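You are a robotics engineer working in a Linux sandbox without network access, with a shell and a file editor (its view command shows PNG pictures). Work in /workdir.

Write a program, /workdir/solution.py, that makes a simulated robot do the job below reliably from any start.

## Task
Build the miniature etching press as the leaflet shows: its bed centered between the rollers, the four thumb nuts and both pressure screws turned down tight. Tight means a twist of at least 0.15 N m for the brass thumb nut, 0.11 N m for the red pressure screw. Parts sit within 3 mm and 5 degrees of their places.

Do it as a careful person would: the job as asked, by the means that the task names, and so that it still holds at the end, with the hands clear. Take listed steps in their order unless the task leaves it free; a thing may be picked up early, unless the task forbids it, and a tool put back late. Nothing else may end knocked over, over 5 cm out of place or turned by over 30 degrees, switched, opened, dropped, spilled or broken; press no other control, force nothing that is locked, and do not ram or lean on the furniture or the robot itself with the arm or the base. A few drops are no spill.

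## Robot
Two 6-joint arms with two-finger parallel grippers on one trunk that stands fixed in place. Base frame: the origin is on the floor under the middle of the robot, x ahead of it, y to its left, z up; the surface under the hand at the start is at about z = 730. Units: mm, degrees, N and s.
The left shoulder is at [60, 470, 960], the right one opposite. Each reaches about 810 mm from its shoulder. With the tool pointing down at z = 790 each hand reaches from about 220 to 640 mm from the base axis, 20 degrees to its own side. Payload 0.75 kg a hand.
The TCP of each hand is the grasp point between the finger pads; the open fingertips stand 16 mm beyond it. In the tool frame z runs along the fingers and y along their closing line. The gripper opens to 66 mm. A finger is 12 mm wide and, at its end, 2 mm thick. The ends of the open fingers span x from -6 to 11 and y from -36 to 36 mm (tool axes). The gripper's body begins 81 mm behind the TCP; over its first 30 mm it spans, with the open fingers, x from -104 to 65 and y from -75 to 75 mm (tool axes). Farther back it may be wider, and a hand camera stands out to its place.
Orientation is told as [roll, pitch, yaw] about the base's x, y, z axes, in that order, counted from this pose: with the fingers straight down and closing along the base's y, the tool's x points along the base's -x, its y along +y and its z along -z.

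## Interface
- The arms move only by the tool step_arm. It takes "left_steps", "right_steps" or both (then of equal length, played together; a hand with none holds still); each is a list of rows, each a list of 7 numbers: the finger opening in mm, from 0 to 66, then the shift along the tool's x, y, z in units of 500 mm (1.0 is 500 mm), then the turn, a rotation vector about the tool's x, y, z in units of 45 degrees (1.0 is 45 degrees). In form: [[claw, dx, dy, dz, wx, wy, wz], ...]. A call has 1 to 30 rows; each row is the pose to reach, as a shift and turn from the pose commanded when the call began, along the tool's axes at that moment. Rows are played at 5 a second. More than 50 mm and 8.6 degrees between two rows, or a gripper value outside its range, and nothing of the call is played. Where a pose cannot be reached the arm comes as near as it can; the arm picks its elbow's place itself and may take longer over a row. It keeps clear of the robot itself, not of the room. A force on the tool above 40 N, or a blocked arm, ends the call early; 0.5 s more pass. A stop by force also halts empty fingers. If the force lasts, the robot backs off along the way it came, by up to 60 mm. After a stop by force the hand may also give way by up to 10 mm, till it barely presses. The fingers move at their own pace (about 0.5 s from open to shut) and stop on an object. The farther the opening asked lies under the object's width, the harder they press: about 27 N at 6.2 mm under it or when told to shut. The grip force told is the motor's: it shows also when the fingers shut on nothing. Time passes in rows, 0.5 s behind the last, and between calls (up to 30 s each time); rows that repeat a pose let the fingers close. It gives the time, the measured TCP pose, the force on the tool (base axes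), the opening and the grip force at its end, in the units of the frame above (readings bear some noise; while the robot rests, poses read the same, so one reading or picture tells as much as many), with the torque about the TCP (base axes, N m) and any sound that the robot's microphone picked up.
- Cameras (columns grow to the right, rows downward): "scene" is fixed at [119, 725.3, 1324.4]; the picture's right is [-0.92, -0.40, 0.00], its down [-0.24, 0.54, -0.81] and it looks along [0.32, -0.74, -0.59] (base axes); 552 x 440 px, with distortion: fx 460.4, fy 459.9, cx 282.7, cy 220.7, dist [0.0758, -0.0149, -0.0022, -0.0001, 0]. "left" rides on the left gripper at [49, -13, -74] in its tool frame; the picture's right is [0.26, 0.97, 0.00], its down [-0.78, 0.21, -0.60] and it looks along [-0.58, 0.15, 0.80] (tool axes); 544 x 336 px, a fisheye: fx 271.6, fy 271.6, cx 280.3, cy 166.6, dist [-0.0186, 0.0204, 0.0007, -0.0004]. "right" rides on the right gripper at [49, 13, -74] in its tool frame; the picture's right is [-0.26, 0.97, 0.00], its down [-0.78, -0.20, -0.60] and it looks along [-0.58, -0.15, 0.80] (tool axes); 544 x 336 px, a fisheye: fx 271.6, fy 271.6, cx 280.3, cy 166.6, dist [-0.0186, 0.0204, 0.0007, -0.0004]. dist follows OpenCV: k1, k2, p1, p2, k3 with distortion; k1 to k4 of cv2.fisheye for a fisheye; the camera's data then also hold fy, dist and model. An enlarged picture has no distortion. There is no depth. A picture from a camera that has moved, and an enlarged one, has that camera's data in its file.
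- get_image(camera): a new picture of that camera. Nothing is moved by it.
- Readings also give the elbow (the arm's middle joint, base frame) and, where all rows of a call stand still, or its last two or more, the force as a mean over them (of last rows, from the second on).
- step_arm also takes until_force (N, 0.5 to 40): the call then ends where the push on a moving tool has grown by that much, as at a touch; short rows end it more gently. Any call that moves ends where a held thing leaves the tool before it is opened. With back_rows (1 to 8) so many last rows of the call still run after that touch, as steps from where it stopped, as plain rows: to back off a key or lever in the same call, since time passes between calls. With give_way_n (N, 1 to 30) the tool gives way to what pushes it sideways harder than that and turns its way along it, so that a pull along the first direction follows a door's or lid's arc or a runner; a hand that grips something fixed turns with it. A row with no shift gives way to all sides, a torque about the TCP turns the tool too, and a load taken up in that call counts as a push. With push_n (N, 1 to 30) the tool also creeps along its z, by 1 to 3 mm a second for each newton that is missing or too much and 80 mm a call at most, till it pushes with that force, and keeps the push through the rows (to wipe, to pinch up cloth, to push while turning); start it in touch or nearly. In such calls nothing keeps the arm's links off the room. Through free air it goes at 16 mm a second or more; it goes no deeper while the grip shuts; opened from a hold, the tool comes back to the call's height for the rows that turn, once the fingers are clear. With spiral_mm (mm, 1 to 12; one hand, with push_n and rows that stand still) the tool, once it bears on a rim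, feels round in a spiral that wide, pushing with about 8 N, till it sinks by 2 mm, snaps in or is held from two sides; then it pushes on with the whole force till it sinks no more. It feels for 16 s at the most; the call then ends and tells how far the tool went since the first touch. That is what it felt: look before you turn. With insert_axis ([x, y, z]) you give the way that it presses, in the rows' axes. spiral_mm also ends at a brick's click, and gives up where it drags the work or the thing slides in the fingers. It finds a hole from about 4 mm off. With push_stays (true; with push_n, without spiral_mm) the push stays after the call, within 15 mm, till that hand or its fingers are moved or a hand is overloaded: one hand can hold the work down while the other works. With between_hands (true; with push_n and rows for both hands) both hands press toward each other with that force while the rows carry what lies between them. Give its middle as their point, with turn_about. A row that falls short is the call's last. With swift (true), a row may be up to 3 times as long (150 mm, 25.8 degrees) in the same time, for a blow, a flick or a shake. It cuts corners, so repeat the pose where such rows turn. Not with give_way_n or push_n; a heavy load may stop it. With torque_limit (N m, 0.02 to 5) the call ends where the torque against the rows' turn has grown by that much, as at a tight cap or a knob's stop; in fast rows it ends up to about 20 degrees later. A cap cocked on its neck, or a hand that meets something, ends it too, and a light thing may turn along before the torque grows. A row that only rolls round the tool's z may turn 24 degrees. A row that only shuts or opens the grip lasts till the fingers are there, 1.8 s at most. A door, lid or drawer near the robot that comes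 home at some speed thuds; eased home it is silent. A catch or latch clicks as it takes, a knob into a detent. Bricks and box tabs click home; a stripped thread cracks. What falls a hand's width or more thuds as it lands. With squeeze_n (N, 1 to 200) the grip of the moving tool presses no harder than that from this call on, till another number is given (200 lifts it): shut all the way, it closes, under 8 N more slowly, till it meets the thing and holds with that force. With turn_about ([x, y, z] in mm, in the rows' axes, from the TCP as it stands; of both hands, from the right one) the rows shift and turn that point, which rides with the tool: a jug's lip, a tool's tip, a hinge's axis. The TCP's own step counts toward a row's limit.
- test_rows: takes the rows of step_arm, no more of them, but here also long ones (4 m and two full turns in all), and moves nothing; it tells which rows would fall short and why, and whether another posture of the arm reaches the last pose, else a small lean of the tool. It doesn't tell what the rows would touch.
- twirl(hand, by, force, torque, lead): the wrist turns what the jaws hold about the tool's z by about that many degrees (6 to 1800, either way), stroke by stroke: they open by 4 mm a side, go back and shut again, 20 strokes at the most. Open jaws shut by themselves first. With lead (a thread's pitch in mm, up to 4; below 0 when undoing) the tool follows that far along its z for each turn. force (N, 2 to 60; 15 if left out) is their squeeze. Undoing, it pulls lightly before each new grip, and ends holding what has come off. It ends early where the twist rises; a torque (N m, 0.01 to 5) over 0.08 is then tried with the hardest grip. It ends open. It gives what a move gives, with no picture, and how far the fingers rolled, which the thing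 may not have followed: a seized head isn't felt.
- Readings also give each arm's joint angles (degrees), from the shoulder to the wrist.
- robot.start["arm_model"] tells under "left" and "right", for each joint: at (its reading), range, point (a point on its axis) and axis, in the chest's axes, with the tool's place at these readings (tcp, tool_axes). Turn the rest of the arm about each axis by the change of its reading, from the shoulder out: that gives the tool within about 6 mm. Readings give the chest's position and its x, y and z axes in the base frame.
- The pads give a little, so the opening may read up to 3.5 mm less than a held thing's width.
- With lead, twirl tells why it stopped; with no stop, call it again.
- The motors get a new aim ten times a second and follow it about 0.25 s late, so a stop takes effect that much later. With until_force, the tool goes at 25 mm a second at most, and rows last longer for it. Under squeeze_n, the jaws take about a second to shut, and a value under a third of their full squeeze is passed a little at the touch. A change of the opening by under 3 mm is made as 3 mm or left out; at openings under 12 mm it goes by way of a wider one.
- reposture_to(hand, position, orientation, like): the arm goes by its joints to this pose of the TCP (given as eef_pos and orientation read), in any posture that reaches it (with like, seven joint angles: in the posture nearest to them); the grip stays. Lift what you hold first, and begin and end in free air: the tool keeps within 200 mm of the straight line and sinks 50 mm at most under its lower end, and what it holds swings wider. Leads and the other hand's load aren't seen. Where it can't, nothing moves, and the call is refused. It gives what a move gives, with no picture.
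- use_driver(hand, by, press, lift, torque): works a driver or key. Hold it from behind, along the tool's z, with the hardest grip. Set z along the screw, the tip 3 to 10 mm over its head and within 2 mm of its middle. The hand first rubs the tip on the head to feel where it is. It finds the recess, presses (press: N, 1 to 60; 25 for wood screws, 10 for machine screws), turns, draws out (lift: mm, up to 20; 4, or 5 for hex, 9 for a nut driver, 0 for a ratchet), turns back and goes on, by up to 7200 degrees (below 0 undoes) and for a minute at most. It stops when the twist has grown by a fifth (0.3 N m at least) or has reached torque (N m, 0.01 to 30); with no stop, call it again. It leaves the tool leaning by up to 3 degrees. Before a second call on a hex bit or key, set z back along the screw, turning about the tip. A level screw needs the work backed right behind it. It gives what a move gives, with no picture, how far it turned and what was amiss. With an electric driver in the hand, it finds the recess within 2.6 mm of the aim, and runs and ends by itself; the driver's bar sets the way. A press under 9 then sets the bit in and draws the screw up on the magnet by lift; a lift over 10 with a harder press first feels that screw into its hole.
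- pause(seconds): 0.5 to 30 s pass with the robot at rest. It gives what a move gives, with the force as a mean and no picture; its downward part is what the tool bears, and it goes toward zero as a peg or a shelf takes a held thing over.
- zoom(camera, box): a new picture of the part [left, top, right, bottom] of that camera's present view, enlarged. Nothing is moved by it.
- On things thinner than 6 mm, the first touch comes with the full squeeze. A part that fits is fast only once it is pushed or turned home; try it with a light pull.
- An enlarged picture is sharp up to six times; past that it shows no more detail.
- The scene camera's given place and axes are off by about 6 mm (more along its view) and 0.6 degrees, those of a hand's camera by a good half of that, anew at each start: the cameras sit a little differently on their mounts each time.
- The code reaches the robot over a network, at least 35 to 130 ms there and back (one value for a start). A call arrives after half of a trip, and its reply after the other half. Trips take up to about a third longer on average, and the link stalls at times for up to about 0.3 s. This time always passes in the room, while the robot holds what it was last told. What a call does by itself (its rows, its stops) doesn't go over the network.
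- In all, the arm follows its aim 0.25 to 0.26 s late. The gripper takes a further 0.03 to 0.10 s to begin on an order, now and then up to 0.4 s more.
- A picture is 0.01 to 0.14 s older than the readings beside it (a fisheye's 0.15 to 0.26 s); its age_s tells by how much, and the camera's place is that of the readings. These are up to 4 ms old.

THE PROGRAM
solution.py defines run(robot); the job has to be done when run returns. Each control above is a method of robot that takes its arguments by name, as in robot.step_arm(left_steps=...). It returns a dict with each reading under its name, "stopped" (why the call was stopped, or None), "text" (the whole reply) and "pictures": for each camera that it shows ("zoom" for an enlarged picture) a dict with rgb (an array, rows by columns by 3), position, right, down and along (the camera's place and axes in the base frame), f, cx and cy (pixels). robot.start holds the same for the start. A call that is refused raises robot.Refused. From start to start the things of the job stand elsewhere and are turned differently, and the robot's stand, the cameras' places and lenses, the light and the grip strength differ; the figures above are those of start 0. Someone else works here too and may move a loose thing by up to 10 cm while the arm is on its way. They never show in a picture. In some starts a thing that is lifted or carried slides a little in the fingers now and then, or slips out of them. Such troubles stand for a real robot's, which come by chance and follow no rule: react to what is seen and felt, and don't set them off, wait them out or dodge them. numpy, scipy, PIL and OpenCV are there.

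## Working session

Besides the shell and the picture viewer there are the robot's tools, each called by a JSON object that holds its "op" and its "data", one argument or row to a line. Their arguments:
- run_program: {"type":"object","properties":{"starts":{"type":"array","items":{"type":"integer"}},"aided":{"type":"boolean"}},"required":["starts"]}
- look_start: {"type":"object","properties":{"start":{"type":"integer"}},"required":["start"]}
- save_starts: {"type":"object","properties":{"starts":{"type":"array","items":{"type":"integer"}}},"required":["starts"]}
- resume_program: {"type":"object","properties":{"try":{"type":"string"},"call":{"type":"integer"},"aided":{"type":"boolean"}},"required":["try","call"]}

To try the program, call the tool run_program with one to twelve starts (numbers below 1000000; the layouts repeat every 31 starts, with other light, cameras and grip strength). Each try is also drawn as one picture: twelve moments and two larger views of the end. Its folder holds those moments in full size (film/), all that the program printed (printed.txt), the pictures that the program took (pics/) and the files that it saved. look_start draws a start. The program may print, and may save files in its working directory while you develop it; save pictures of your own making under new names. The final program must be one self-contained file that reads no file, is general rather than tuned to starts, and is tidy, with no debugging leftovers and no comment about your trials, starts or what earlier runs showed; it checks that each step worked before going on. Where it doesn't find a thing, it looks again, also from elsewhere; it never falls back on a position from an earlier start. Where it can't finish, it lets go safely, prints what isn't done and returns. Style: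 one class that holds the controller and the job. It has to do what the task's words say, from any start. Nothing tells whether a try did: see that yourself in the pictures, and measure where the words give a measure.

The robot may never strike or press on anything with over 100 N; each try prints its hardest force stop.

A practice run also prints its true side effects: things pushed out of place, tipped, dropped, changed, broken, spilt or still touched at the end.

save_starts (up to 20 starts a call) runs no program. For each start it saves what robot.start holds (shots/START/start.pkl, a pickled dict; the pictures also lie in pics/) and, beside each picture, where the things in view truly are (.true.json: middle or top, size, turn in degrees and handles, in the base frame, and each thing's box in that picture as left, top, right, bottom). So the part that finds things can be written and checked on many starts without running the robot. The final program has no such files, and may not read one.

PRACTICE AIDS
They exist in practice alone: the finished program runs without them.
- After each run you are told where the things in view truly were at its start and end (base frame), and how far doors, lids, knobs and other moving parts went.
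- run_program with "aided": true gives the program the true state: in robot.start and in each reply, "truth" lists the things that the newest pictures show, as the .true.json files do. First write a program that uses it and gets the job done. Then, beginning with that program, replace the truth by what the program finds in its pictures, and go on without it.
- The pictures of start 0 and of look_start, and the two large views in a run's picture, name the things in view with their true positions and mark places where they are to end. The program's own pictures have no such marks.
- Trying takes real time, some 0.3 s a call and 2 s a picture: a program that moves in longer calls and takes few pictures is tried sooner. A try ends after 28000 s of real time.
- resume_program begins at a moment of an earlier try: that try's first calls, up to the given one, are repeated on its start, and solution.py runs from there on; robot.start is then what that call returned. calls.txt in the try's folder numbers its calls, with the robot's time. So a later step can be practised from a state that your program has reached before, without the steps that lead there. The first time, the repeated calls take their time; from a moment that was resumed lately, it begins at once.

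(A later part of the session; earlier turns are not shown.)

```bash
cd /workdir; sed -n 301,600p src/f_plan.py
```

```text
        """
        start, side = self.frame.pose, -np.sign(way[1])
        if way[0]:
            moves = [(grasp, way) for grasp in grasps((68.1, 0, 32), 26, 90, (0, -10, 10), 50)]
            moves += [(grasp, np.maximum(way, [TOW_END + short - start[0, 3], 0]))
                      for short, lean in product(range(0, 100, 18), (0, 10, 15)) if TOW_END + short < start[0, 3] - 20
                      for grasp in grasps((-68.1, 0, 32), 26, 90, (0, -10, 10, -15, 15), short + lean / 6, roll=-lean)]
        else:
            moves = [(grasp, way) for x, z in ((0, 21), (5, 33), (8, 45))
                     for grasp in grasps((x, side * 59, z), 66, 90, (side * 23, side * 30, side * 40), x)]
        options = [(grasp.cost + sum(self.strain(arm, end @ grasp.tool) for end in (start, shift(*part) @ start)), arm, grasp, part)
                   for arm, (grasp, part) in product(self.arms, moves)]
        for cost, arm, grasp, part in sorted(options, key=lambda option: option[0]):
            if (cost < np.inf and self.is_free(arm, start @ grasp.tool, grasp.width, None)
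                    and self.is_free(arm, shift(*part) @ start @ grasp.tool, grasp.width, self.frame)):
                return arm, grasp.width, grasp.tool, part
        raise RuntimeError('the frame is out of reach')

    def drive(self, arm, way, lift):
        """Forces the tool along a level line in short steps, steering the soft arm by where it has got to."""
        start, ahead, command = self.tool(arm)[:3, 3], unit([*way, 0]), shift(z=lift) @ arm.command
        for _ in range(int(norm(way) / 10) + 8):
            off = self.tool(arm)[:3, 3] - start
            left = norm(way) - off @ ahead
            if left < 2:
                break
            off -= ahead * (off @ ahead)
            ease = 0 if lift else np.clip(.5 * (self.reading[arm.name + '_ft_force'][2] + 1) - .4 * off[2], -5, 7)
            command = shift(*(ahead * min(max(left, 5), 11) - off * [.6, .6, 0] + ease * UP)) @ command
            self.play(arm, [blend(arm.command, command, .5), command])

    def move_frame(self, way):
        """Tows the frame by a wall, easing its weight, or shoves it sideways with both fingertips."""
        arm, arm.opening, handle, way = self.handle_for(way)
        towing, start = way[0] != 0, self.frame.pose
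        self.travel(arm, self.drawn_in(arm, shift(z=110) @ self.frame.pose @ handle))
        self.scan(arm)
        if not self.see(arm, self.frame, 15) or self.in_the_way(self.frame.pose, way, 9):
            raise RuntimeError("the frame's way isn't clear")
        tool, way = self.frame.pose @ handle, unit(way) * max(norm(way) + unit(way) @ (start - self.frame.pose)[:2, 3], 3)
        self.hop(arm, self.drawn_in(arm, shift(z=80) @ tool), 20)
        for _ in range(2):
            self.hop(arm, shift(z=25) @ tool, 70, .6)
        if self.sink(arm, (self.tool(arm) - tool)[2, 3]) > 4:
            raise RuntimeError('the fingers met the frame')
        try:
            if towing:
                self.set_opening(arm, 0)
            self.drive(arm, way + unit(way) * (0 if towing else 6), 17 if towing else 0)
        finally:
            moved, arm.droop = (self.tool(arm) - tool)[:2, 3], DROOP
            self.glide(arm, [shift(*-unit(way) * (0 if towing else 6)) @ self.tool(arm)], 15)
            if towing:
                self.set_opening(arm, 26)
            self.rise(arm, 100)
            self.belief[12:14] += moved
            self.settle()
            self.loosen_frame(20, 15)
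            self.see_frame(arm, 20, range(-24, 25, 6))

    def bring_frame(self, axis, goal):
        """Clears the frame's way and moves it to that x or y."""
        self.empty_hands()
        for _ in range(16):
            for kind in self.missing()[:1]:
                self.look_for(kind)
            way = np.eye(2)[axis] * (goal - self.frame.pose[axis, 3])
            if norm(way) < 6 or axis == 0 and way[0] > 0:
                way = np.zeros(2)
            blockers = [thing for thing in self.in_the_way(self.frame.pose, way, 14) if is_movable(thing)] or self.hemmed_in(way)
            if blockers:
                self.relay(blockers)
            elif way.any():
                self.move_frame(way)
            else:
                return
        raise RuntimeError("the frame didn't come")

    def draw_near(self, side):
        """Shoves the frame a little toward an arm that doesn't reach its work."""
        self.bring_frame(1, self.frame.pose[1, 3] + 20 * side)

    # ------------------------------------------------------------ putting parts in place

    def miss(self, arm, host, seat):
        """How far the held part is shifted and turned from its place, in the base's axes."""
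        place, pose = self.place_for(arm, host, seat), self.tool(arm) @ arm.grip
        return np.r_[(pose - place)[:3, 3], untwist(nearest_alike(seat.kind, pose, place) @ inv(place))[3:]]

    def place_for(self, arm, host, seat):
        return nearest_alike(seat.kind, host.pose @ seat.pose, arm.goal)

    def over(self, arm, host, seat, height):
        """The tool's pose with the held part so high over its place."""
        return shift(z=height) @ self.place_for(arm, host, seat) @ inv(arm.grip)

    def lower_in(self, arm, host, seat):
        """Lowers the held part lightly. An upper bearing is edged past the plain roller's end, and the fingers stay above that."""
        drop = seat.drop
        if seat.kind is UPPER:
            drop = ROLLER_TOP + 2.5 - apply(self.over(arm, host, seat, 0), finger_shape(19).corners)[:, 2].min()
        for height in sorted({max(seat.entry - 4, drop), drop}, reverse=True):
            if seat.kind is UPPER and height == drop:
                self.play(arm, [shift(y=2.5 * np.sign(seat.pose[1, 3])) @ arm.command])
            if self.sink(arm, self.miss(arm, host, seat)[2] - height, 3) > (4.5 if seat.kind is SCREW and height == drop else 1.8):
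                return False
        return seat.kind is not ROLLER or abs(self.miss(arm, host, seat)[1]) < .8

    def peek(self, arm, host):
        """Looks at the host from so far aside that the fingers and their load don't hide it."""
        here = self.tool(arm)
        above = shift(z=max(0, CLEAR - self.lowest(arm, here))) @ here
        eye, ray = apply(above, arm.eye[:3, 3]), above[:3, :3] @ [-.2, 0, 1]
        way = apply(host.pose, host.kind.middle) - eye
        self.glide(arm, [self.drawn_in(arm, pose) for pose in (above, shift(*way - ray * way[2] / ray[2]) @ above)], 25)
        seen = self.see(arm, host, 12)
        self.glide(arm, [self.drawn_in(arm, pose) for pose in (above, here)], 25)
        return seen

    def insert(self, arm, host, place):
        """Lines the held part up by sight and lowers it lightly, anew each time it lands on an edge.

        A nut or screw that keeps missing is tried at spots on a spiral round its place.
        """
        seat, grip, misses = place, arm.grip, 0
        low = (host.pose @ seat.pose)[2, 3] + seat.entry + seat.kind.shape.corners[:, 2].min()
        rise, high = max(30., apply(host.pose, host.kind.shape.corners)[:, 2].max() + 3 - low), False
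        self.travel(arm, self.drawn_in(arm, self.over(arm, host, seat, seat.entry + rise + 10)))
        for attempt in range(24):
            if attempt < 2 or attempt % 3 == 0:
                self.check_hold(arm)
                if attempt:
                    self.see(arm, host, 2)
                elif (self.is_hidden(arm, host) or not self.see(arm, host, 12)) and not self.peek(arm, host):
                    raise RuntimeError("the %s can't be seen" % host.kind.name)
                tool = self.over(arm, host, seat, seat.drop)
                if max(difference(seat.kind, arm.grip, grip)) > 4 and not (
                        norm(wrist(arm.side, tool)) < REACH + 5 and self.is_free(arm, tool, arm.span, arm.held, -1.)):
                    raise RuntimeError('the %s has turned in the fingers' % seat.kind.name)
            miss = self.miss(arm, host, seat)
            was_high, high = high, attempt > 0 and miss[2] > seat.entry + 7
            if was_high and high:
                raise RuntimeError("something lies in the %s's place" % seat.kind.name)
            if attempt and not high and norm(miss[:2]) < 1.1 and norm(miss[3:]) < 2:
                if self.lower_in(arm, host, seat):
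                    return
                self.rise(arm, max(seat.entry + 6 - self.miss(arm, host, seat)[2], 0))
                aside = apply(rot('z', 137.5 * misses), [.75 * np.sqrt(misses) * (seat.kind.alike is SPINS), 0, 0])
                seat, misses = Record(**{**vars(place), 'pose': shift(*aside) @ place.pose}), misses + 1
            if not attempt and rise > 30:
                self.hop(arm, self.drawn_in(arm, self.over(arm, host, seat, seat.entry + rise - 15)), 20)
            self.hop(arm, self.over(arm, host, seat, seat.entry + 3), rise, .5 if attempt else 1.)
        raise RuntimeError("the %s doesn't go in" % seat.kind.name)

    def fetch(self, seat):
        """Takes a part for the seat in hand, after moving it to a handier place if that helps; a screw has none but its block."""
        side, as_it_is = home_side(seat.kind), seat.kind is SCREW and any(screw.pose[2, 2] > .9 for screw in self.loose(SCREW))
        for spare in [5, 5, 5, 5, 9, 14][6 * as_it_is:] + [np.inf] * 3:
            goals = [(0., shift(z=seat.drop) @ self.frame.pose @ seat.pose)]
            things = [thing for thing in self.things if thing.kind is seat.kind and not thing.done]
            things = [thing for thing in things if thing.host is self.frame] or things
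            if not things:
                raise RuntimeError("no %s can be found" % seat.kind.name)
            costs = {arm.side: min(grasp.cost + self.easiest_goal(arm, things[0], grasp.grip, grasp.width, goals)[0]
                                   for grasp in seat.kind.grasps) for arm in self.arms}
            if min(costs.values()) == np.inf:
                raise RuntimeError("the %s's place isn't free" % seat.kind.name)
            arm, bound = next((arm for arm in self.arms if arm.held), None), min(costs.values()) + spare
            if arm:
                _, arm.goal = self.easiest_goal(arm, arm.held, arm.grip, arm.span, goals, bound + 2)
                if arm.held.kind is seat.kind and arm.goal is not None:
                    return arm
                self.put_aside(arm)
                continue
            plans = [plan for plan in (self.plan(thing, seat.kind.grasps, goals) for thing in things) if plan.cost < bound]
            if plans:
                self.take(min(plans, key=lambda plan: plan.cost - plan.thing.pose[1, 3] * seat.pose[1, 3] / 2000))
            elif costs[side] == np.inf and wrist_reach(self.frame.pose, seat, side) > REACH:
                self.draw_near(side)
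            else:
                self.relay(things)
        raise RuntimeError("no %s can be taken" % seat.kind.name)

    def sitter(self, seat):
        """The part that stands about in this place, if any."""
        return next((thing for thing in self.things if thing.kind is seat.kind and thing.host is self.frame
                     and norm((thing.seat - seat.pose)[:2, 3]) < 3 + seat.kind.shape.radius / 10
                     and difference(seat.kind, thing.seat, seat.pose)[1] < 8), None)

    def seek(self, seat):
        """Looks for a lost part of the seat's kind, on the table and then in the seat, and gives what stands there."""
        if seat.kind in self.missing() and not any(arm.held for arm in self.arms):
            self.look_for(seat.kind)
            if seat.kind in self.missing() and not self.sitter(seat):
                thing, raised = a_thing(seat.kind, seat.pose, self.frame), [shift(z=z) @ seat.pose for z in range(0, 13, 3)]
                if all(self.sightings(self.right, thing, others=raised)):
                    self.things.append(thing)
        return self.sitter(seat)

    def sightings(self, arm, thing, turns=(-60, 30, -20), others=()):
        """Looks at a part in the frame from one side after another (None: from here), and tells each time whether it showed."""
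        for turn in turns:
            if turn is not None:
                self.look_at(arm, thing.pose[:3, 3], 230, turn)
            yield self.see(arm, self.frame, 3 if turn is None else 10) and self.see_seated(arm, thing, 4., others)

    def verdict(self, arm, thing, seat, turns):
        """Above zero if most views show the part in its place, below zero if most show it off."""
        votes, place = 0, nearest_alike(seat.kind, seat.pose, thing.seat)
        for seen in self.sightings(arm, thing, turns, [shift(z=height) @ place for height in (0, 3, 6)]):
            if seen:
                votes += 1 if is_home(thing.seat, seat) else -1
            if not -2 < votes < 1:
                break
        return votes

    def confirm(self, arm, thing, seat):
        """Checks that a part that has just been let go is in its place."""
        votes = self.verdict(arm, thing, seat, (None, -60, 30, -20, 60))
        thing.done = votes > 0
        if votes == 0 and not self.see_seated(arm, thing, 15):
            self.forget(thing)
        if not thing.done:
            raise RuntimeError("the %s isn't down in its place" % seat.kind.name)

    def plan_in_place(self, thing, choices):
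        plan = self.plan(thing, choices, [(0., thing.pose)])
        if plan.cost == np.inf:
            raise RuntimeError('the %s is out of reach' % thing.kind.name)
        return plan

    def slide(self, thing, seat):
        """Grips the bed or the plain roller where it lies, square to the frame, and slides it to its place."""
        plan = self.plan_in_place(thing, thing.kind.grasps)
        plan.tool = rot('z', untwist(inv(thing.seat) @ nearest_alike(seat.kind, seat.pose, thing.seat))[5]) @ plan.tool
        self.grip(plan)
        arm, arm.goal = plan.arm, thing.pose
        try:
            self.see_held(arm)
            for _ in range(12):
                miss = self.miss(arm, self.frame, seat)[:2]
                if norm(miss / seat.slack[:2]) < .4:
                    break
                self.play(arm, [shift(*-unit(miss) * np.clip(norm(miss), 1, 2)) @ arm.command])
        finally:
            self.let_go(arm)
        return arm

    def press_home(self, thing):
        """Presses a bearing down with the shut fingertips."""
        options = [(*self.easiest(arm, [thing.pose @ grasp.tool for grasp in PRESSES], 0, thing), arm) for arm in self.arms]
        _, tool, arm = min(options, key=lambda option: option[0])
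        if tool is None:
            raise RuntimeError('the %s is out of reach' % thing.kind.name)
        tool, arm.opening = inv(self.frame.pose) @ tool, 0
        self.travel(arm, self.drawn_in(arm, shift(z=60) @ self.frame.pose @ tool))
        self.see(arm, self.frame, 12)
        for share in 1, .6:
            self.hop(arm, shift(z=6) @ self.frame.pose @ tool, share=share)
        self.sink(arm, 18)
        self.rise(arm, 40)
        self.set_opening(arm, 40)
        return arm

    def lay(self, seat):
        """Puts a part in its place, or rights one that has come to lie nearly so, and checks it."""
        thing = self.seek(seat)
        height = (thing.seat - seat.pose)[2, 3] if thing else np.inf
        if (seat is BED_SEAT or seat is ROLLER_SEAT and self.sitter(FIRST_UPPER)) and height < seat.slack[2]:
            arm = self.slide(thing, seat)
        elif seat.kind is UPPER and height < 12:
            arm = self.press_home(thing)
        else:
            arm = self.fetch(seat)
            thing = arm.held
            self.insert(arm, self.frame, seat)
            self.let_go(arm)
        thing.host, thing.seat = self.frame, nearest_alike(seat.kind, seat.pose, inv(self.frame.pose) @ thing.pose)
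        self.confirm(arm, thing, seat)

    def recheck(self, seat):
        """Rights the bed or the plain roller if a later step has shifted it."""
        thing = self.sitter(seat)
        if not thing or self.verdict(self.right, thing, seat, (-60, 30, -20)) < 0:
            self.lay(seat)
```

```bash
cd /workdir; cat src/g_job.py
```

```text
    # ------------------------------------------------------------ turning nuts and screws down

    def roll(self, arm, degrees, pace=23., sinking=0., **options):
        """Sets the opening, then rolls the tool about its own axis; tells whether a rising twist ended that."""
        turns = np.linspace(0, degrees, int(abs(degrees) / pace) + 2)
        rows = [[float(arm.opening), 0, 0, sinking / 500, 0, 0, turn / 45] for turn in turns]
        reply = self.call('step_arm', **{arm.name + '_steps': rows}, **options)
        try:
            self.follow(arm, arm.command @ shift(z=sinking) @ rot('z', degrees), reply)
        except RuntimeError:
            if not re.search('torque grew|left the tool', reply['stopped'] or ''):
                raise
        return 'torque grew' in (reply['stopped'] or '')

    def roll_left(self, arm):
        """How far the wrist can still turn a thread down."""
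        return STROKE / 2 + arm.side * self.read_joints(arm)[5]

    def reach_head(self, thing):
        plan = self.plan_in_place(thing, thing.kind.grasps[:1])
        self.close_in(plan)
        return plan.arm

    def tip_offset(self, arm, thing):
        """How far the fingertips are from where they should grip a head."""
        return apply(inv(thing.pose) @ self.tool(arm), [0, 0, 16]) - apply(thing.kind.grasps[0].tool, [0, 0, 16])

    def wind_back(self, arm, thing, seat, lift=0.):
        """Opens the fingers, rolls back for the next stroke and sees that they still stand round the head."""
        arm.opening = thing.kind.grasps[0].width + 13
        if norm(self.tip_offset(arm, thing)[:2]) < 7 and angle(-self.tool(arm)[:3, 2], UP) < 7:
            self.roll(arm, self.roll_left(arm) - STROKE, sinking=-lift)
            if self.see_seated(arm, thing, 3.):
                off = self.tip_offset(arm, thing)
                if norm(off[:2]) < 4 and (seat.pose - thing.seat)[2, 3] - 4 < off[2] < 4 and angle(-self.tool(arm)[:3, 2], UP) < 4:
                    if off[2] > 1:
                        self.sink(arm, off[2], 0)
                    return arm
        self.set_opening(arm, arm.opening)
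        self.rise(arm, 40)
        return self.reach_head(thing)

    def twist_by(self, arm, degrees):
        """Rolls on a little and gives the torque against that, the wrist's own friction included."""
        self.roll(arm, degrees, 4)
        return self.reading[arm.name + '_moment'][2]

    def tighten(self, arm, thing, opening):
        """Turns a head on till the fingers slip on it, and tells whether that twist was enough.

        No torque stop is used here, since the hand swings back after one and would loosen the thread.
        """
        idle, twists = np.mean([self.twist_by(arm, 6) for _ in range(3)]), []
        arm.opening = opening
        for _ in range(18):
            against = self.twist_by(arm, 6) - idle
            if twists or against > .08:
                twists.append(against)
            reached = sorted(twists)[-2] / thing.kind.tight if len(twists) > 2 else 0
            if reached > 1.5 or len(twists) == 8 or norm(self.tip_offset(arm, thing)[:2]) > 6:
                break
        self.set_opening(arm, thing.kind.grasps[0].width + 13)
        return reached > 1.2

    def turn_down(self, arm, thing, seat):
        """Turns a nut or screw down with a light grip till it bears, then tightens it."""
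        light, bears = thing.kind.grasps[0].width - thing.kind.pinch, False
        openings = iter([light - .2] * 2 * (thing.kind is SCREW))
        for _ in range(20):
            height, push = (thing.seat - seat.pose)[2, 3], 0.
            if bears and height < seat.slack[2]:
                if self.tighten(arm, thing, next(openings, 0)):
                    return arm
                bears = False
            elif self.roll_left(arm) > 40:
                arm.opening, push = light, 1.2 * (height > 5)
                bears = self.roll(arm, self.roll_left(arm), sinking=push, torque_limit=.08)
            arm = self.wind_back(arm, thing, seat, 0 if bears else push)
        raise RuntimeError("the %s doesn't come tight" % thing.kind.name)

    def screw_on(self, seat):
        """Sets a nut or screw on its thread, with the camera facing the frame, and turns it down tight with an upright hand."""
        reach, side = min((wrist_reach(self.frame.pose, seat, side), side) for side in (1, -1))
        if reach > REACH - 2:
            self.draw_near(side)
        thing = self.seek(seat)
        if thing:
            arm = self.reach_head(thing)
        else:
            arm, place = self.fetch(seat), shift(z=seat.drop) @ self.frame.pose @ seat.pose
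            outward = (place - self.frame.pose)[:3, 3] * [1, 1, 0]
            tool = min((place @ turn @ inv(arm.grip) for turn in SPINS),
                       key=lambda tool: self.easiest(arm, [tool], arm.span + 5, arm.held, .5)[0] + angle(tool[:3, 0], outward) / 45)
            arm.goal = tool @ arm.grip
            self.insert(arm, self.frame, seat)
            thing, arm.held = arm.held, None
            thing.host, thing.seat = self.frame, shift(z=seat.drop) @ seat.pose
            self.settle()
            if norm((self.tool(arm) - thing.pose)[:2, 3]) > 3 or angle(-self.tool(arm)[:3, 2], UP) > 3:
                arm = self.wind_back(arm, thing, seat)
        arm = self.turn_down(arm, thing, seat)
        self.rise(arm, 40)
        self.confirm(arm, thing, seat)

    # ------------------------------------------------------------ the job

    def recover(self, arm):
        """Gets a hand up and clear after something went wrong; it keeps only a part that it still holds."""
        if arm.held and not self.holds(arm):
            arm.held.pose = self.tool(arm) @ arm.grip
            self.forget(arm.held)
            arm.held = None
        if not arm.held and arm.opening < self.width(arm) + 3:
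            self.set_opening(arm, min(self.width(arm) + 8, 66))
        if self.lowest(arm, self.tool(arm)) < CLEAR:
            self.rise(arm, CLEAR - self.lowest(arm, self.tool(arm)))

    def persist(self, step, *arguments, tries=12):
        """Does a step, anew from a safe state whenever it goes wrong, and now and then with a fresh look at the table."""
        for attempt in range(tries):
            try:
                for arm in self.arms if attempt else ():
                    self.recover(arm)
                if attempt % 3 == 2 and self.things:
                    self.view_frame(self.right if self.left.held else self.left)
                if attempt % 3 == 0 and attempt:
                    self.empty_hands()
                if attempt in (4, 7, 10) and self.things and not any(arm.held for arm in self.arms):
                    self.things = [thing for thing in self.things if thing is self.frame or thing.host is self.frame]
                    self.survey()
                return step(*arguments)
            except (RuntimeError, ValueError, self.robot.Refused) as error:
                trouble = error
                print('Setback: %s.' % error)
        raise RuntimeError(trouble)

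    def place_frame(self):
        """Brings the frame to where both hands reach it with the fingers straight down."""
        self.bring_frame(0, self.nearest_x())
        self.bring_frame(1, self.station(self.frame.pose)[1])

    def withdraw(self, arm):
        """Sets down what a hand still holds and takes it well away."""
        if arm.held:
            self.put_aside(arm)
        self.park(arm)

    def build(self):
        """Does the steps in the leaflet's order, and tells what is left undone."""
        steps = [('find the frame', self.calibrate), ('find the parts', self.survey), ('bring the frame into reach', self.place_frame)]
        for seat in LAID:
            steps.append(('put in the ' + seat.kind.name, self.lay, seat))
            if seat is FIRST_UPPER:
                steps.append(('check the plain roller', self.recheck, ROLLER_SEAT))
        steps.append(('check the bed', self.recheck, BED_SEAT))
        steps += [('turn down a ' + seat.kind.name, self.screw_on, seat) for seat in SCREWED]
        try:
            while steps:
                self.persist(*steps[0][1:])
                steps.pop(0)
        except RuntimeError as error:
            print('Stopped: %s. Not done: %s.' % (error, '; '.join(step[0] for step in steps)))
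        for arm in self.arms:
            try:
                self.recover(arm)
                self.persist(self.withdraw, arm, tries=3)
            except RuntimeError as error:
                print('The %s hand is not clear: %s.' % (arm.name, error))


def run(robot):
    PressBuilder(robot).build()
```

```bash
cd /workdir; cat src/e_look.py
```

```text
    # ------------------------------------------------------------ looking

    def zoom(self, arm, point, radius):
        """An enlarged picture of what lies within radius of a point given in the camera's axes."""
        u, v = project(arm.lens, point)[0]
        half = np.clip(272 * radius / norm(point), 36, 166)
        u, v = np.clip(u, half, 543 - half), np.clip(v, half, 335 - half)
        box = [int(u - half), int(v - half), int(u + half), int(v + half)]
        return make_view(self.call('zoom', camera=arm.name, box=box)['pictures']['zoom'])

    def zoom_on(self, arm, thing, doubt):
        return self.zoom(arm, apply(inv(self.camera(arm)), thing.pose[:3, 3]), 1.1 * thing.kind.shape.radius + doubt + 4)

    def calibrate_eye(self, arm):
        """Finds how the camera sits on the hand from the fingers in its picture."""
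        self.set_opening(arm, 30)
        fingers, nominal = tip_shape(self.width(arm)), inv(EYES[arm.name])
        view = self.zoom(arm, nominal[:3, 3], 45)
        best = max((fit(view, fingers, pose, (), stiffness((5, 5, 5, .35, .35, .35)), (20, 16, 12, 8, 5, 3, 2, 2), nominal)
                    for pose in search(view, fingers, [nominal @ shift(z=z) for z in (-5, 0, 5)], (), 70, blur=8)),
                   key=lambda found: found.score)
        if best.score > .7:
            arm.eye = inv(best.pose)
        self.set_opening(arm, 66)
        return best.score > .7

    def look_at(self, arm, point, distance, turn, lean=0.):
        """Brings a point into view between the fingers, opened if they are empty, leaning out as far as the reach asks."""
        across = np.cross(np.subtract(point, shoulder(arm.side)), UP)
        for more in range(0, 80, 3):
            pose = twist([0, 0, 0, *unit(across) * (lean + more)]) @ rot('z', turn * arm.side) @ DOWN
            pose = placed(pose, point - pose[:3, :3] @ (arm.eye[:3, 3] + distance * unit([-.4, 0, 1])))
            if norm(wrist(arm.side, pose)) < REACH - 10:
                break
        self.travel(arm, pose)
        if not arm.held and arm.opening < 66:
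            self.set_opening(arm, 66)

    def blockers(self, arm, thing):
        """What may hide a thing from the camera, in the camera's axes."""
        back = inv(self.camera(arm))
        found = [(finger_shape(self.width(arm)), inv(arm.eye), .8)]
        for other in self.things:
            if other is arm.held and other is not thing:
                found.append((other.kind.shape, inv(arm.eye) @ arm.grip, .5))
            elif other is not thing and not (thing.kind is REST and other.host is thing) and norm((other.pose - thing.pose)[:3, 3]) < 200:
                found.append((other.kind.shape, back @ other.pose, .3))
        return found

    def recognise(self, arm, view, thing, poses, doubt, tilt=2.):
        """The best fit of a thing near one of the poses, which may be off by doubt mm, and how well the colours agree."""
        shape, back, blockers = thing.shape, inv(self.camera(arm)), self.blockers(arm, thing)
        poses, again = [back @ pose for pose in poses], self.knows(thing) and not thing.host and poses[0] is thing.pose
        scale = view.f[0] / norm(poses[0][:3, 3])
        wide = doubt > 2 and (len(poses) > 1 or doubt * scale > 12)
        if wide:
            poses = search(view, shape, poses, blockers, int(min(doubt * scale, 200)) + 4, keep=min(len(poses), 5))
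        slack = (10, 10, 2 * tilt, tilt, tilt, 15) if doubt > 2 else (doubt, doubt, doubt / 2, tilt, tilt, tilt)
        fits = [fit(view, shape, pose, blockers, stiffness(slack, inv(back) @ pose),
                    (16, 12, 8, 5, 3, 2, 2, 2) if wide else (8, 5, 3, 2, 2, 2)) for pose in poses]
        if not fits:
            return Record(score=0., good=False, points=())
        for found in fits:
            found.explains = explained(view, shape, found) if can_tumble(thing.kind) else 1.
        found = max(fits, key=lambda found: found.score * found.explains * min(len(found.points) / 40, 1))
        if thing.kind is REST and found.score > .35 or thing is self.frame or again:
            enough = .94 if thing.kind is BED else .8 if thing.kind in (FRAME, REST) else .65
            stiff = stiffness((10, 10, 4, 2, 2, 4), inv(back) @ found.pose)
            vars(found).update(vars(polish(view, shape, found, blockers, stiff, enough)))
        masks = colours(view, arm.table)
        found.tint, found.bare = (share_on(mask, view, found.pose, found.points)
                                  for mask in (grown(masks[thing.kind.colour], 4), ~grown(~masks['table'], 3)))
        found.good = (found.score > thing.kind.merit - .05 and found.tint >= thing.kind.tint and len(found.points) > 25
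                      and found.bare < (.45 if found.score > .72 or thing.kind in ROLLERS else .25))
        return found

    def absorb(self, arm, found, thing):
        """Corrects the belief about the joints by a fit of a thing whose height and tilt are known.

        A sight of the frame that the joints can't explain means that it has been moved.
        """
        sight = unit(inv(found.pose)[:3, 3]) * norm(found.pose[:3, 3]) * .004
        noise = np.linalg.inv(found.information) + np.diag([.15] * 3 + [.1 if thing is self.frame else 1.5] * 3) ** 2
        noise[:3, :3] += np.outer(sight, sight)
        whiten, root = np.linalg.cholesky(np.linalg.inv(noise)).T, np.linalg.cholesky(self.doubt)
        joints, known = self.read_joints(arm), placed(thing.pose, [0, 0, thing.pose[2, 3]])
        seen = self.camera(arm) @ found.pose
        turn = untwist(seen @ inv(known))[5]

        def unpack(x):
            belief = self.belief + root @ x[:15]
            if thing is self.frame:
                return belief, shift(*belief[12:14], TABLE) @ rot('z', belief[14])
            return belief, shift(*(seen[:2, 3] + x[15:17])) @ rot('z', turn + x[17]) @ known

        def misfit(x):
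            belief, pose = unpack(x)
            camera = forward(arm.side, joints + belief[arm.slots]) @ arm.eye
            return np.r_[whiten @ untwist(inv(camera @ found.pose) @ pose), x[:15], x[15:] / 100]

        solved = least_squares(misfit, np.zeros(18), method='lm')
        if thing is self.frame and solved.cost > 7 and self.doubt[12, 12] < 50:
            self.loosen_frame(10, 8)
            return self.absorb(arm, found, thing)
        self.belief, thing.pose = unpack(solved.x)
        self.doubt = root @ np.linalg.inv(solved.jac.T @ solved.jac)[:15, :15] @ root.T
        self.settle()
        return 2 * solved.cost

    def settle(self):
        """Moves the frame to where it is believed to be, and with it and the roller rest what rides on them."""
        self.frame.pose = shift(*self.belief[12:14], TABLE) @ rot('z', self.belief[14])
        for thing in self.things:
            if thing.host:
                thing.pose = thing.host.pose @ thing.seat

    def loosen_frame(self, mm, degrees):
        self.doubt[12:, 12:] += np.diag([mm, mm, degrees]) ** 2

    def see_frame(self, arm, doubt=10., turns=(0,), tilt=2.):
        view = self.zoom(arm, apply(inv(self.camera(arm)) @ self.frame.pose, [0, 0, 45]), 105 + doubt)
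        for doubt, turns in (doubt, turns), (doubt + 15, sorted({*turns, -10, -5, 5, 10})):
            found = self.recognise(arm, view, self.frame, [self.frame.pose @ rot('z', turn) for turn in turns], doubt, tilt)
            if found.score > .6 and len(found.points) > (35 if doubt > 3 else 15):
                self.absorb(arm, found, self.frame)
                return True
            if self.is_hidden(arm, self.frame):
                break
        return False

    def is_hidden(self, arm, thing):
        """Whether too little of a thing is in view to tell where it is."""
        return len(visible(arm.lens, thing.kind.shape, inv(self.camera(arm)) @ thing.pose, self.blockers(arm, thing), 3.7)[0]) < 45

    def see(self, arm, thing, doubt=10.):
        """Finds a thing again near where it is believed to rest."""
        if thing is self.frame:
            self.loosen_frame(.5, .3)
            return self.see_frame(arm, doubt)
        if thing.host is self.frame:
            return self.see_seated(arm, thing, 4. if self.see(arm, self.frame, doubt) else 6.)
        if thing.host:
            return self.see(arm, thing.host, doubt)
        if thing.kind is REST:
            thing.shape = laden(other for other in self.things if other.host is thing)
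        view = self.zoom_on(arm, thing, doubt)
        found = self.recognise(arm, view, thing, [thing.pose], max(doubt, 3))
        seen = found.good and not (doubt > 3 and can_tumble(thing.kind) and self.lies_otherwise(arm, view, thing, found))
        if seen:
            self.absorb(arm, found, thing)
        return seen

    def lies_otherwise(self, arm, view, thing, found):
        """Whether another way of lying fits the picture clearly better, as it does when the thing has tipped over."""
        spot = apply(self.camera(arm) @ found.pose, thing.kind.middle)
        patch = Record(spot=spot, ray=spot - self.camera(arm)[:3, 3])
        others = (self.recognise(arm, view, thing, self.guesses(thing.kind, patch, rest), 9) for rest in thing.kind.rests)
        return any(other.good and other.score * other.explains > 1.12 * found.score * found.explains
                   and difference(thing.kind, other.pose, found.pose)[1] > 25 for other in others)

    def see_seated(self, arm, thing, doubt, others=()):
        """Measures how a part lies in the frame, trying other likely places too; a view that leaves it open doesn't count."""
        view = self.zoom_on(arm, thing, doubt)
        starts = [(thing.pose, slack) for slack in {min(doubt, 2), doubt}] + [(self.frame.pose @ other, 2) for other in others]
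        found = max((self.recognise(arm, view, thing, [pose], slack, slack / 2) for pose, slack in starts),
                    key=lambda found: found.good * found.score)
        seen = found.good and np.linalg.inv(found.information).diagonal()[:3].max() < (6 if thing.kind in (NUT, SCREW) else 1.7)
        if seen:
            thing.pose = self.camera(arm) @ found.pose
            thing.seat = inv(self.frame.pose) @ thing.pose
        return seen

    def see_neighbours(self, arm, thing):
        """Finds again what stands close by a thing, so that the room between them is known from one view."""
        for other in self.things:
            if (other is not thing and other is not thing.host and not other.host
                    and gap(thing.kind.shape, thing.pose, other.kind.shape, other.pose, 30) < 25):
                self.see(arm, other, 12)

    def see_held(self, arm, doubt=4.):
        """Measures how the held part sits in the fingers; it may have slid or turned between them."""
        shape, back, arm.held.pose = arm.held.kind.shape, inv(arm.eye), self.tool(arm) @ arm.grip
        view = self.zoom(arm, apply(back, arm.grip[:3, 3]), 1.1 * shape.radius + 6)
        blockers, stiff = self.blockers(arm, arm.held), stiffness((3, .7, 3, 2, 8, 3), arm.grip)
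        slid = [back @ shift(x, 0, z) @ arm.grip for x, z in ((0, 0), (-2.5, 0), (2.5, 0), (0, 2.5))]
        turned = [back @ shift(z=16) @ rot('y', a) @ shift(z=-16) @ arm.grip for a in range(-20, 21, 5)]
        starts = [(pose, (6, 4)) for pose in slid]
        starts += [(pose, (12, 8)) for pose in slid[:1] + search(view, shape, turned, blockers, int(doubt * view.f[0] / 105), keep=3)]
        fits = [fit(view, shape, pose, blockers, stiff, (*reaches, 5, 3, 2, 2, 2, 2)) for pose, reaches in starts]
        found = max(fits, key=lambda found: found.score + .02 * (found is fits[0]))
        enough = .94 if arm.held.kind is BED else arm.held.kind.merit + .05
        found = polish(view, shape, found, blockers, stiffness((3, 2, 3, 6, 8, 6), arm.grip), enough)
        seen = found.score > min(.5, arm.held.kind.merit - .05)
        if seen:
            arm.grip = nearest_alike(arm.held.kind, arm.eye @ found.pose, arm.grip)
        return seen

    def overview(self, arm):
        """A whole picture, where each of its pixels meets the table's level, and which of them do so nearby."""
        view, camera = make_view(self.call('get_image', camera=arm.name)['pictures'][arm.name]), self.camera(arm)
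        ground = ground_points(view, camera)
        cells = cells_of(ground)
        return view, ground, ((cells > 0) & (cells < MAP_SIZE)).all(2) & (np.linalg.norm(ground - camera[:3, 3], axis=2) < 620)

    def learn_table(self, arm):
        """Takes the commonest colour round the frame for the table's, or that well ahead of the robot till the frame is found."""
        view, ground, near = self.overview(arm)
        near &= np.linalg.norm(ground - self.frame.pose[:3, 3], axis=2) < 230 if self.things else ground[..., 0] > 380
        tones = view.tone[near & (view.tone[..., 0] > 4.5)][:, 1:]
        tones = tones[::len(tones) // 600 + 1]
        apart = np.linalg.norm(tones[:, None] - tones, axis=2)
        arm.table = np.median(tones[apart[(apart < .025).sum(1).argmax()] < .065], axis=0)

    def patches(self, arm):
        """Patches of colour in a whole picture that no known thing explains, largest first."""
        (view, ground, near), camera = self.overview(arm), self.camera(arm)
        masks = colours(view, arm.table)
        self.bare[tuple(cells_of(ground[near & ~grown(~masks['table'], 1)]).T)] = True
        for thing in self.things:
            pose = inv(camera) @ thing.pose
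            body = silhouette(view, thing.kind.shape, pose)
            shown = body.sum() > 40 and near[body].all() and inside(view, project(view, apply(pose, thing.kind.shape.corners))).all()
            if shown and thing is not self.frame and not thing.host and masks['table'][body].mean() > .75:
                self.forget(thing)
        size = np.abs(np.cross(np.gradient(ground, axis=0), np.gradient(ground, axis=1))[..., 2])
        found = []
        covers = [(thing.kind, grown(silhouette(view, thing.kind.shape, inv(camera) @ thing.pose), 3)) for thing in self.things]
        for colour in sorted({kind.colour for kind in KINDS}):
            mask = masks[colour] & near
            for kind, cover in covers:
                if kind is not BLOCK or colour != SCREW.colour:
                    mask &= ~cover
            mask = cv2.morphologyEx(mask.astype(np.uint8), cv2.MORPH_OPEN, np.ones((2, 2), np.uint8)) > 0
            boss = masks['brass'] & (colour == BRIDGE.colour)
            count, labels = cv2.connectedComponents(grown(mask | boss, 3).astype(np.uint8))
            for label in np.flatnonzero(np.bincount(labels[mask], size[mask], count) > 40):
                patch = (labels == label) & mask
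                around = grown(patch, 7) & ~grown(patch, 4)
                if (masks['table'] | masks['wood'])[around].mean() > .4 and patch.sum() > 12:
                    ray = camera[:3, :3] @ rays(view, np.argwhere(patch).mean(0)[::-1])[0]
                    found.append(Record(colour=colour, area=size[patch].sum(), ray=ray,
                                        spot=camera[:3, 3] + ray * (TABLE + 10 - camera[2, 3]) / ray[2]))
        return sorted(found, key=lambda patch: -patch.area)

    def guesses(self, kind, patch, rest):
        """Poses in which a thing of that kind would make this patch of colour; a lost screw may lie on top of its block."""
        poses = []
        for turn in range(0, 360, 10 if kind.shape.radius < 60 else 5):
            pose = shift(z=TABLE) @ rot('z', turn) @ rest
            if poses and difference(kind, pose, poses[0])[1] < 2:
                break
            spot = apply(pose, kind.middle)
            poses.append(shift(*(patch.spot + patch.ray * (spot[2] - patch.spot[2]) / patch.ray[2] - spot)) @ pose)
        if (kind is SCREW and kind.name in self.last_places and rest[2, 2] < .9
                and any(norm(holder.pose[:3, 3] - patch.spot) < 70 for holder in self.loose(BLOCK))):
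            poses += [shift(*patch.ray * BLOCK_TOP / patch.ray[2]) @ pose for pose in poses]
        return poses

    def loads(self, kind):
        """The sets of rollers that may lie on a thing of that kind, the fullest first; one that was lost may lie elsewhere."""
        rollers = [roller for roller in self.missing() if kind is REST and roller in ROLLERS]
        return [load for count in (2, 1, 0) for load in combinations(rollers, count)
                if all(roller in load or roller.name in self.last_places for roller in rollers)]

    def shows_wheel(self, arm, view, found):
        red = grown(colours(view, arm.table)[WHEEL.colour], 4)
        return share_on(red, view, found.pose, found.points[found.points[:, 1] < -60]) > .6

    def face_wheel(self, arm, view, rest, found):
        """A fit of the rollers' rest that is turned so that the handwheel falls on red."""
        fits = (self.recognise(arm, view, rest, [self.camera(arm) @ found.pose @ turn], 2) for turn in HALF_TURN)
        return next((other for other in fits if other.score and self.shows_wheel(arm, view, other)), Record(score=0.))

    def identify(self, arm, patch, kinds):
        """Looks closely at a patch of colour and adds the thing that makes it, if it is of one of the kinds."""
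        trials = [(kind, load, np.allclose(rest[2], kind.rests[0][2]) and load == self.loads(kind)[0], self.guesses(kind, patch, rest))
                  for kind in kinds if kind.colour == patch.colour and kind.area[0] < patch.area < kind.area[1]
                  for rest in kind.rests for load in self.loads(kind)]
        if not trials:
            return
        radius = max(kind.shape.radius * (1.7 if kind is WHEEL else 1.1) for kind, *_ in trials)
        view = self.zoom(arm, apply(inv(self.camera(arm)), patch.spot), radius + 15)
        masks, results = colours(view, arm.table), []
        for kind, load, usual, poses in trials:
            thing = a_thing(kind, poses[0])
            riders = [a_thing(roller, shift(roller.cradle, 0, CRADLE), thing) for roller in load]
            if riders:
                thing.shape = laden(riders)
            found = self.recognise(arm, view, thing, poses, 6 + .3 * kind.shape.radius)
            if found.score and WHEEL in load:
                found = self.face_wheel(arm, view, thing, found)
            if found.score:
                body, seen = silhouette(view, thing.shape, found.pose), self.camera(arm) @ found.pose
                thing.pose = min(poses, key=lambda pose: norm(untwist(inv(pose) @ seen)[3:]) + abs(pose[2, 3] - seen[2, 3]))
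                found.inside = (masks[patch.colour] & body).sum() / ((masks[patch.colour] & grown(body, 20)).sum() + 1)
                likely = usual or can_tumble(kind) and kind.name in self.last_places
                clear = found.good and (usual or len(found.points) > 70)
                results.append((clear * found.score * found.inside * (1 if likely else .85), found, thing, riders))
        if results:
            merit, found, thing, riders = max(results, key=lambda result: result[0] * result[1].explains)
            enough = thing.kind.merit * (.85 if thing.kind.name in self.last_places else 1)
            if merit > enough and found.whole > .7 and len(found.points) > 40 and self.admit(arm, found, thing):
                self.things += [rider for rider in riders if rider.kind.name not in self.last_places]
                self.settle()

    def admit(self, arm, found, thing):
        """Adds a new thing, unless a larger one stands in that place; smaller ones there were seen wrongly."""
        pose = placed(self.camera(arm) @ found.pose, [*(self.camera(arm) @ found.pose)[:2, 3], thing.pose[2, 3]])
        sure = found.score > (.6 if thing.kind is SCREW else .75) and thing.kind not in ROLLERS
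        rivals = [other for other in self.things if other.host is not self.frame
                  and {other.kind.name, thing.kind.name} != {SCREW.name, BLOCK.name}
                  and (not sure or other.kind.colour == thing.kind.colour)
                  and norm((other.pose - pose)[:3, 3]) < 200 and gap(thing.shape, pose, other.kind.shape, other.pose, 1) < -2]
        if any(other.kind.shape.radius >= thing.kind.shape.radius for other in rivals):
            return False
        for other in rivals:
            self.forget(other)
        self.absorb(arm, found, thing)
        self.things.append(thing)
        return True

    def forget(self, thing):
        gone = [other for other in self.things if other is thing or other.host is thing]
        self.last_places.update({other.kind.name: other.pose[:2, 3] for other in gone})
        self.things = [other for other in self.things if all(other is not one for one in gone)]

    def knows(self, thing):
        return any(other is thing for other in self.things)

    def missing(self):
        return [kind for kind in KINDS if sum(thing.kind is kind for thing in self.things) < kind.count]

    def table_outline(self):
        """The corners of as much of the table's top as has been seen."""
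        bare = cv2.morphologyEx(self.bare.astype(np.uint8), cv2.MORPH_CLOSE, np.ones((3, 3), np.uint8))
        cells = np.argwhere(cv2.morphologyEx(bare, cv2.MORPH_OPEN, np.ones((7, 7), np.uint8)))
        return cv2.convexHull((MAP_CORNER + CELL * (cells + .5)).astype(np.float32))

    def scan(self, arm):
        """Looks for the things that are missing in what the camera now shows."""
        patches, outline = self.patches(arm), self.table_outline()
        for patch in patches:
            if (patch.ray[2] < -.68 and cv2.pointPolygonTest(outline, patch.spot[:2].tolist(), True) > 4
                    and not any(norm(bridge.pose[:3, 3] - patch.spot) < 20 for bridge in self.loose(BRIDGE))):
                self.identify(arm, patch, [kind for kind in self.missing() if kind not in ROLLERS or self.loose(REST)])

    def loose(self, kind):
        return [thing for thing in self.things if thing.kind is kind and thing.host is not self.frame]

    def find_rider(self, arm, rest, kind):
        """Adds a roller of that kind if one lies on the rest, in a cradle or not, or is propped on its edge."""
        view, best = self.zoom_on(arm, rest, 45), Record(score=.7, riders=[])
        masks, back = colours(view, arm.table), inv(self.camera(arm))
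        steel = ~masks['wood'] & ~masks['table'] & (view.tone[..., 0] > 4.4)
        for x, y in product(range(-96, 97, 16), repeat=2):
            ways = [lying(CRADLE + 2)] if max(abs(x), abs(y)) < 60 else [lying(17, 'x', tilt) for tilt in (-6, 6)]
            rider = a_thing(kind, shift(x, y) @ ways[0], rest)
            if share_on(steel, view, back @ rider.pose, list(product(range(-8, 9, 2), range(-8, 9, 2), [0]))) < .4:
                continue
            poses = [rest.pose @ shift(x, y) @ rot('z', turn) @ way for turn in range(0, 360 if kind is WHEEL else 180, 5) for way in ways]
            found = self.recognise(arm, view, rider, poses, 12, 3)
            if found.good and found.score > best.score and (kind is ROLLER or self.shows_wheel(arm, view, found)):
                rider = a_thing(kind, seat_on_rest(back @ rest.pose, found.pose), rest)
                if (masks['wood'][silhouette(view, kind.shape, found.pose)].mean() < .4
                        and all(norm((other.pose - rider.pose)[:3, 3]) > 22 for other in self.things if other.kind in ROLLERS)):
                    best = Record(score=found.score, riders=[rider])
        self.things += best.riders

    def search_rest(self, turn):
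        """Looks on the rest for missing rollers; for the plain one only when it can't be mistaken for the other."""
        for rest in self.loose(REST) if any(kind in ROLLERS for kind in self.missing()) else ():
            arm = self.inspect(rest, turn)
            for kind in ROLLERS:
                if self.knows(rest) and kind in self.missing() and (kind is WHEEL or WHEEL not in self.missing()):
                    self.find_rider(arm, rest, kind)

    def look_for(self, kind):
        """Looks round the place where a thing was last lost, then everywhere."""
        self.empty_hands()
        place = self.last_places.setdefault(kind.name, self.middle)
        arm = self.left if place[1] > 0 else self.right
        for distance, turn in (260, 0), (340, -70), (340, 60):
            if kind in self.missing():
                self.look_at(arm, [*place, TABLE], distance, turn, -15)
                self.scan(arm)
                self.search_rest(turn)
        if kind in self.missing():
            self.survey()

    def find_frame(self, arm):
        """Looks for the frame in a whole picture."""
        known, self.things = self.things, []
        patches, self.things = self.patches(arm), known
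        for patch in patches:
            if patch.colour == FRAME.colour and patch.area > FRAME.area[0] / 2:
                before, self.belief[12:] = self.belief[12:].copy(), [*self.guesses(FRAME, patch, FRAME.rests[0])[0][:2, 3], 0]
                self.loosen_frame(60, 30)
                self.settle()
                if self.see_frame(arm, 50, range(-60, 61, 8), 8):
                    return True
                self.belief[12:] = before
                self.settle()
        return False

    def view_frame(self, arm):
        """Looks at the frame from well above, wherever it has got to."""
        self.look_at(arm, apply(self.frame.pose, [0, 0, 40]), 310, -25)
        self.loosen_frame(10, 5)
        if not (self.see_frame(arm, 30, (-8, 0, 8), 4) or self.find_frame(arm)):
            raise RuntimeError("the frame can't be found")

    def calibrate(self):
        """Finds the frame, and from it how far the readings of both arms are off."""
        self.things = []
        for arm in self.arms:
            self.reposture(arm, shift(330, 400 * arm.side, TABLE + 270) @ rot('y', 15) @ DOWN)
        for arm in self.arms:
            self.calibrate_eye(arm)
            for x, y in (270, 70), (270, -20), (340, 150), (400, 40):
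                self.travel(arm, shift(x, y * arm.side, TABLE + 260) @ rot('y', 10) @ DOWN)
                self.learn_table(arm)
                if self.see_frame(arm, 70, range(-12, 13, 6), 8) if self.things else self.find_frame(arm):
                    self.things, self.middle = [self.frame], self.frame.pose[:2, 3]
                    break
            else:
                raise RuntimeError("the frame can't be found")
            for turn, lean in (-70, 0), (35, 25), (-25, 0):
                self.look_at(arm, apply(self.frame.pose, [0, 0, 40]), 290, turn, lean)
                self.see_frame(arm, 30, (-4, 0, 4), 4)
            self.learn_table(arm)

    def survey(self):
        """Looks over the table till every thing is found."""
        x0, y0 = self.middle
        for turn, distance in (0, 370), (-60, 300), (50, 300):
            for arm in self.arms:
                for x, y in (-170, 30), (-130, 260), (90, 300), (90, 130):
                    if self.missing() or not turn:
                        self.look_at(arm, [x0 + x, y0 + y * arm.side, TABLE], distance, turn, -15)
                        self.scan(arm)
            self.search_rest(turn)
            if not self.missing():
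                return
```

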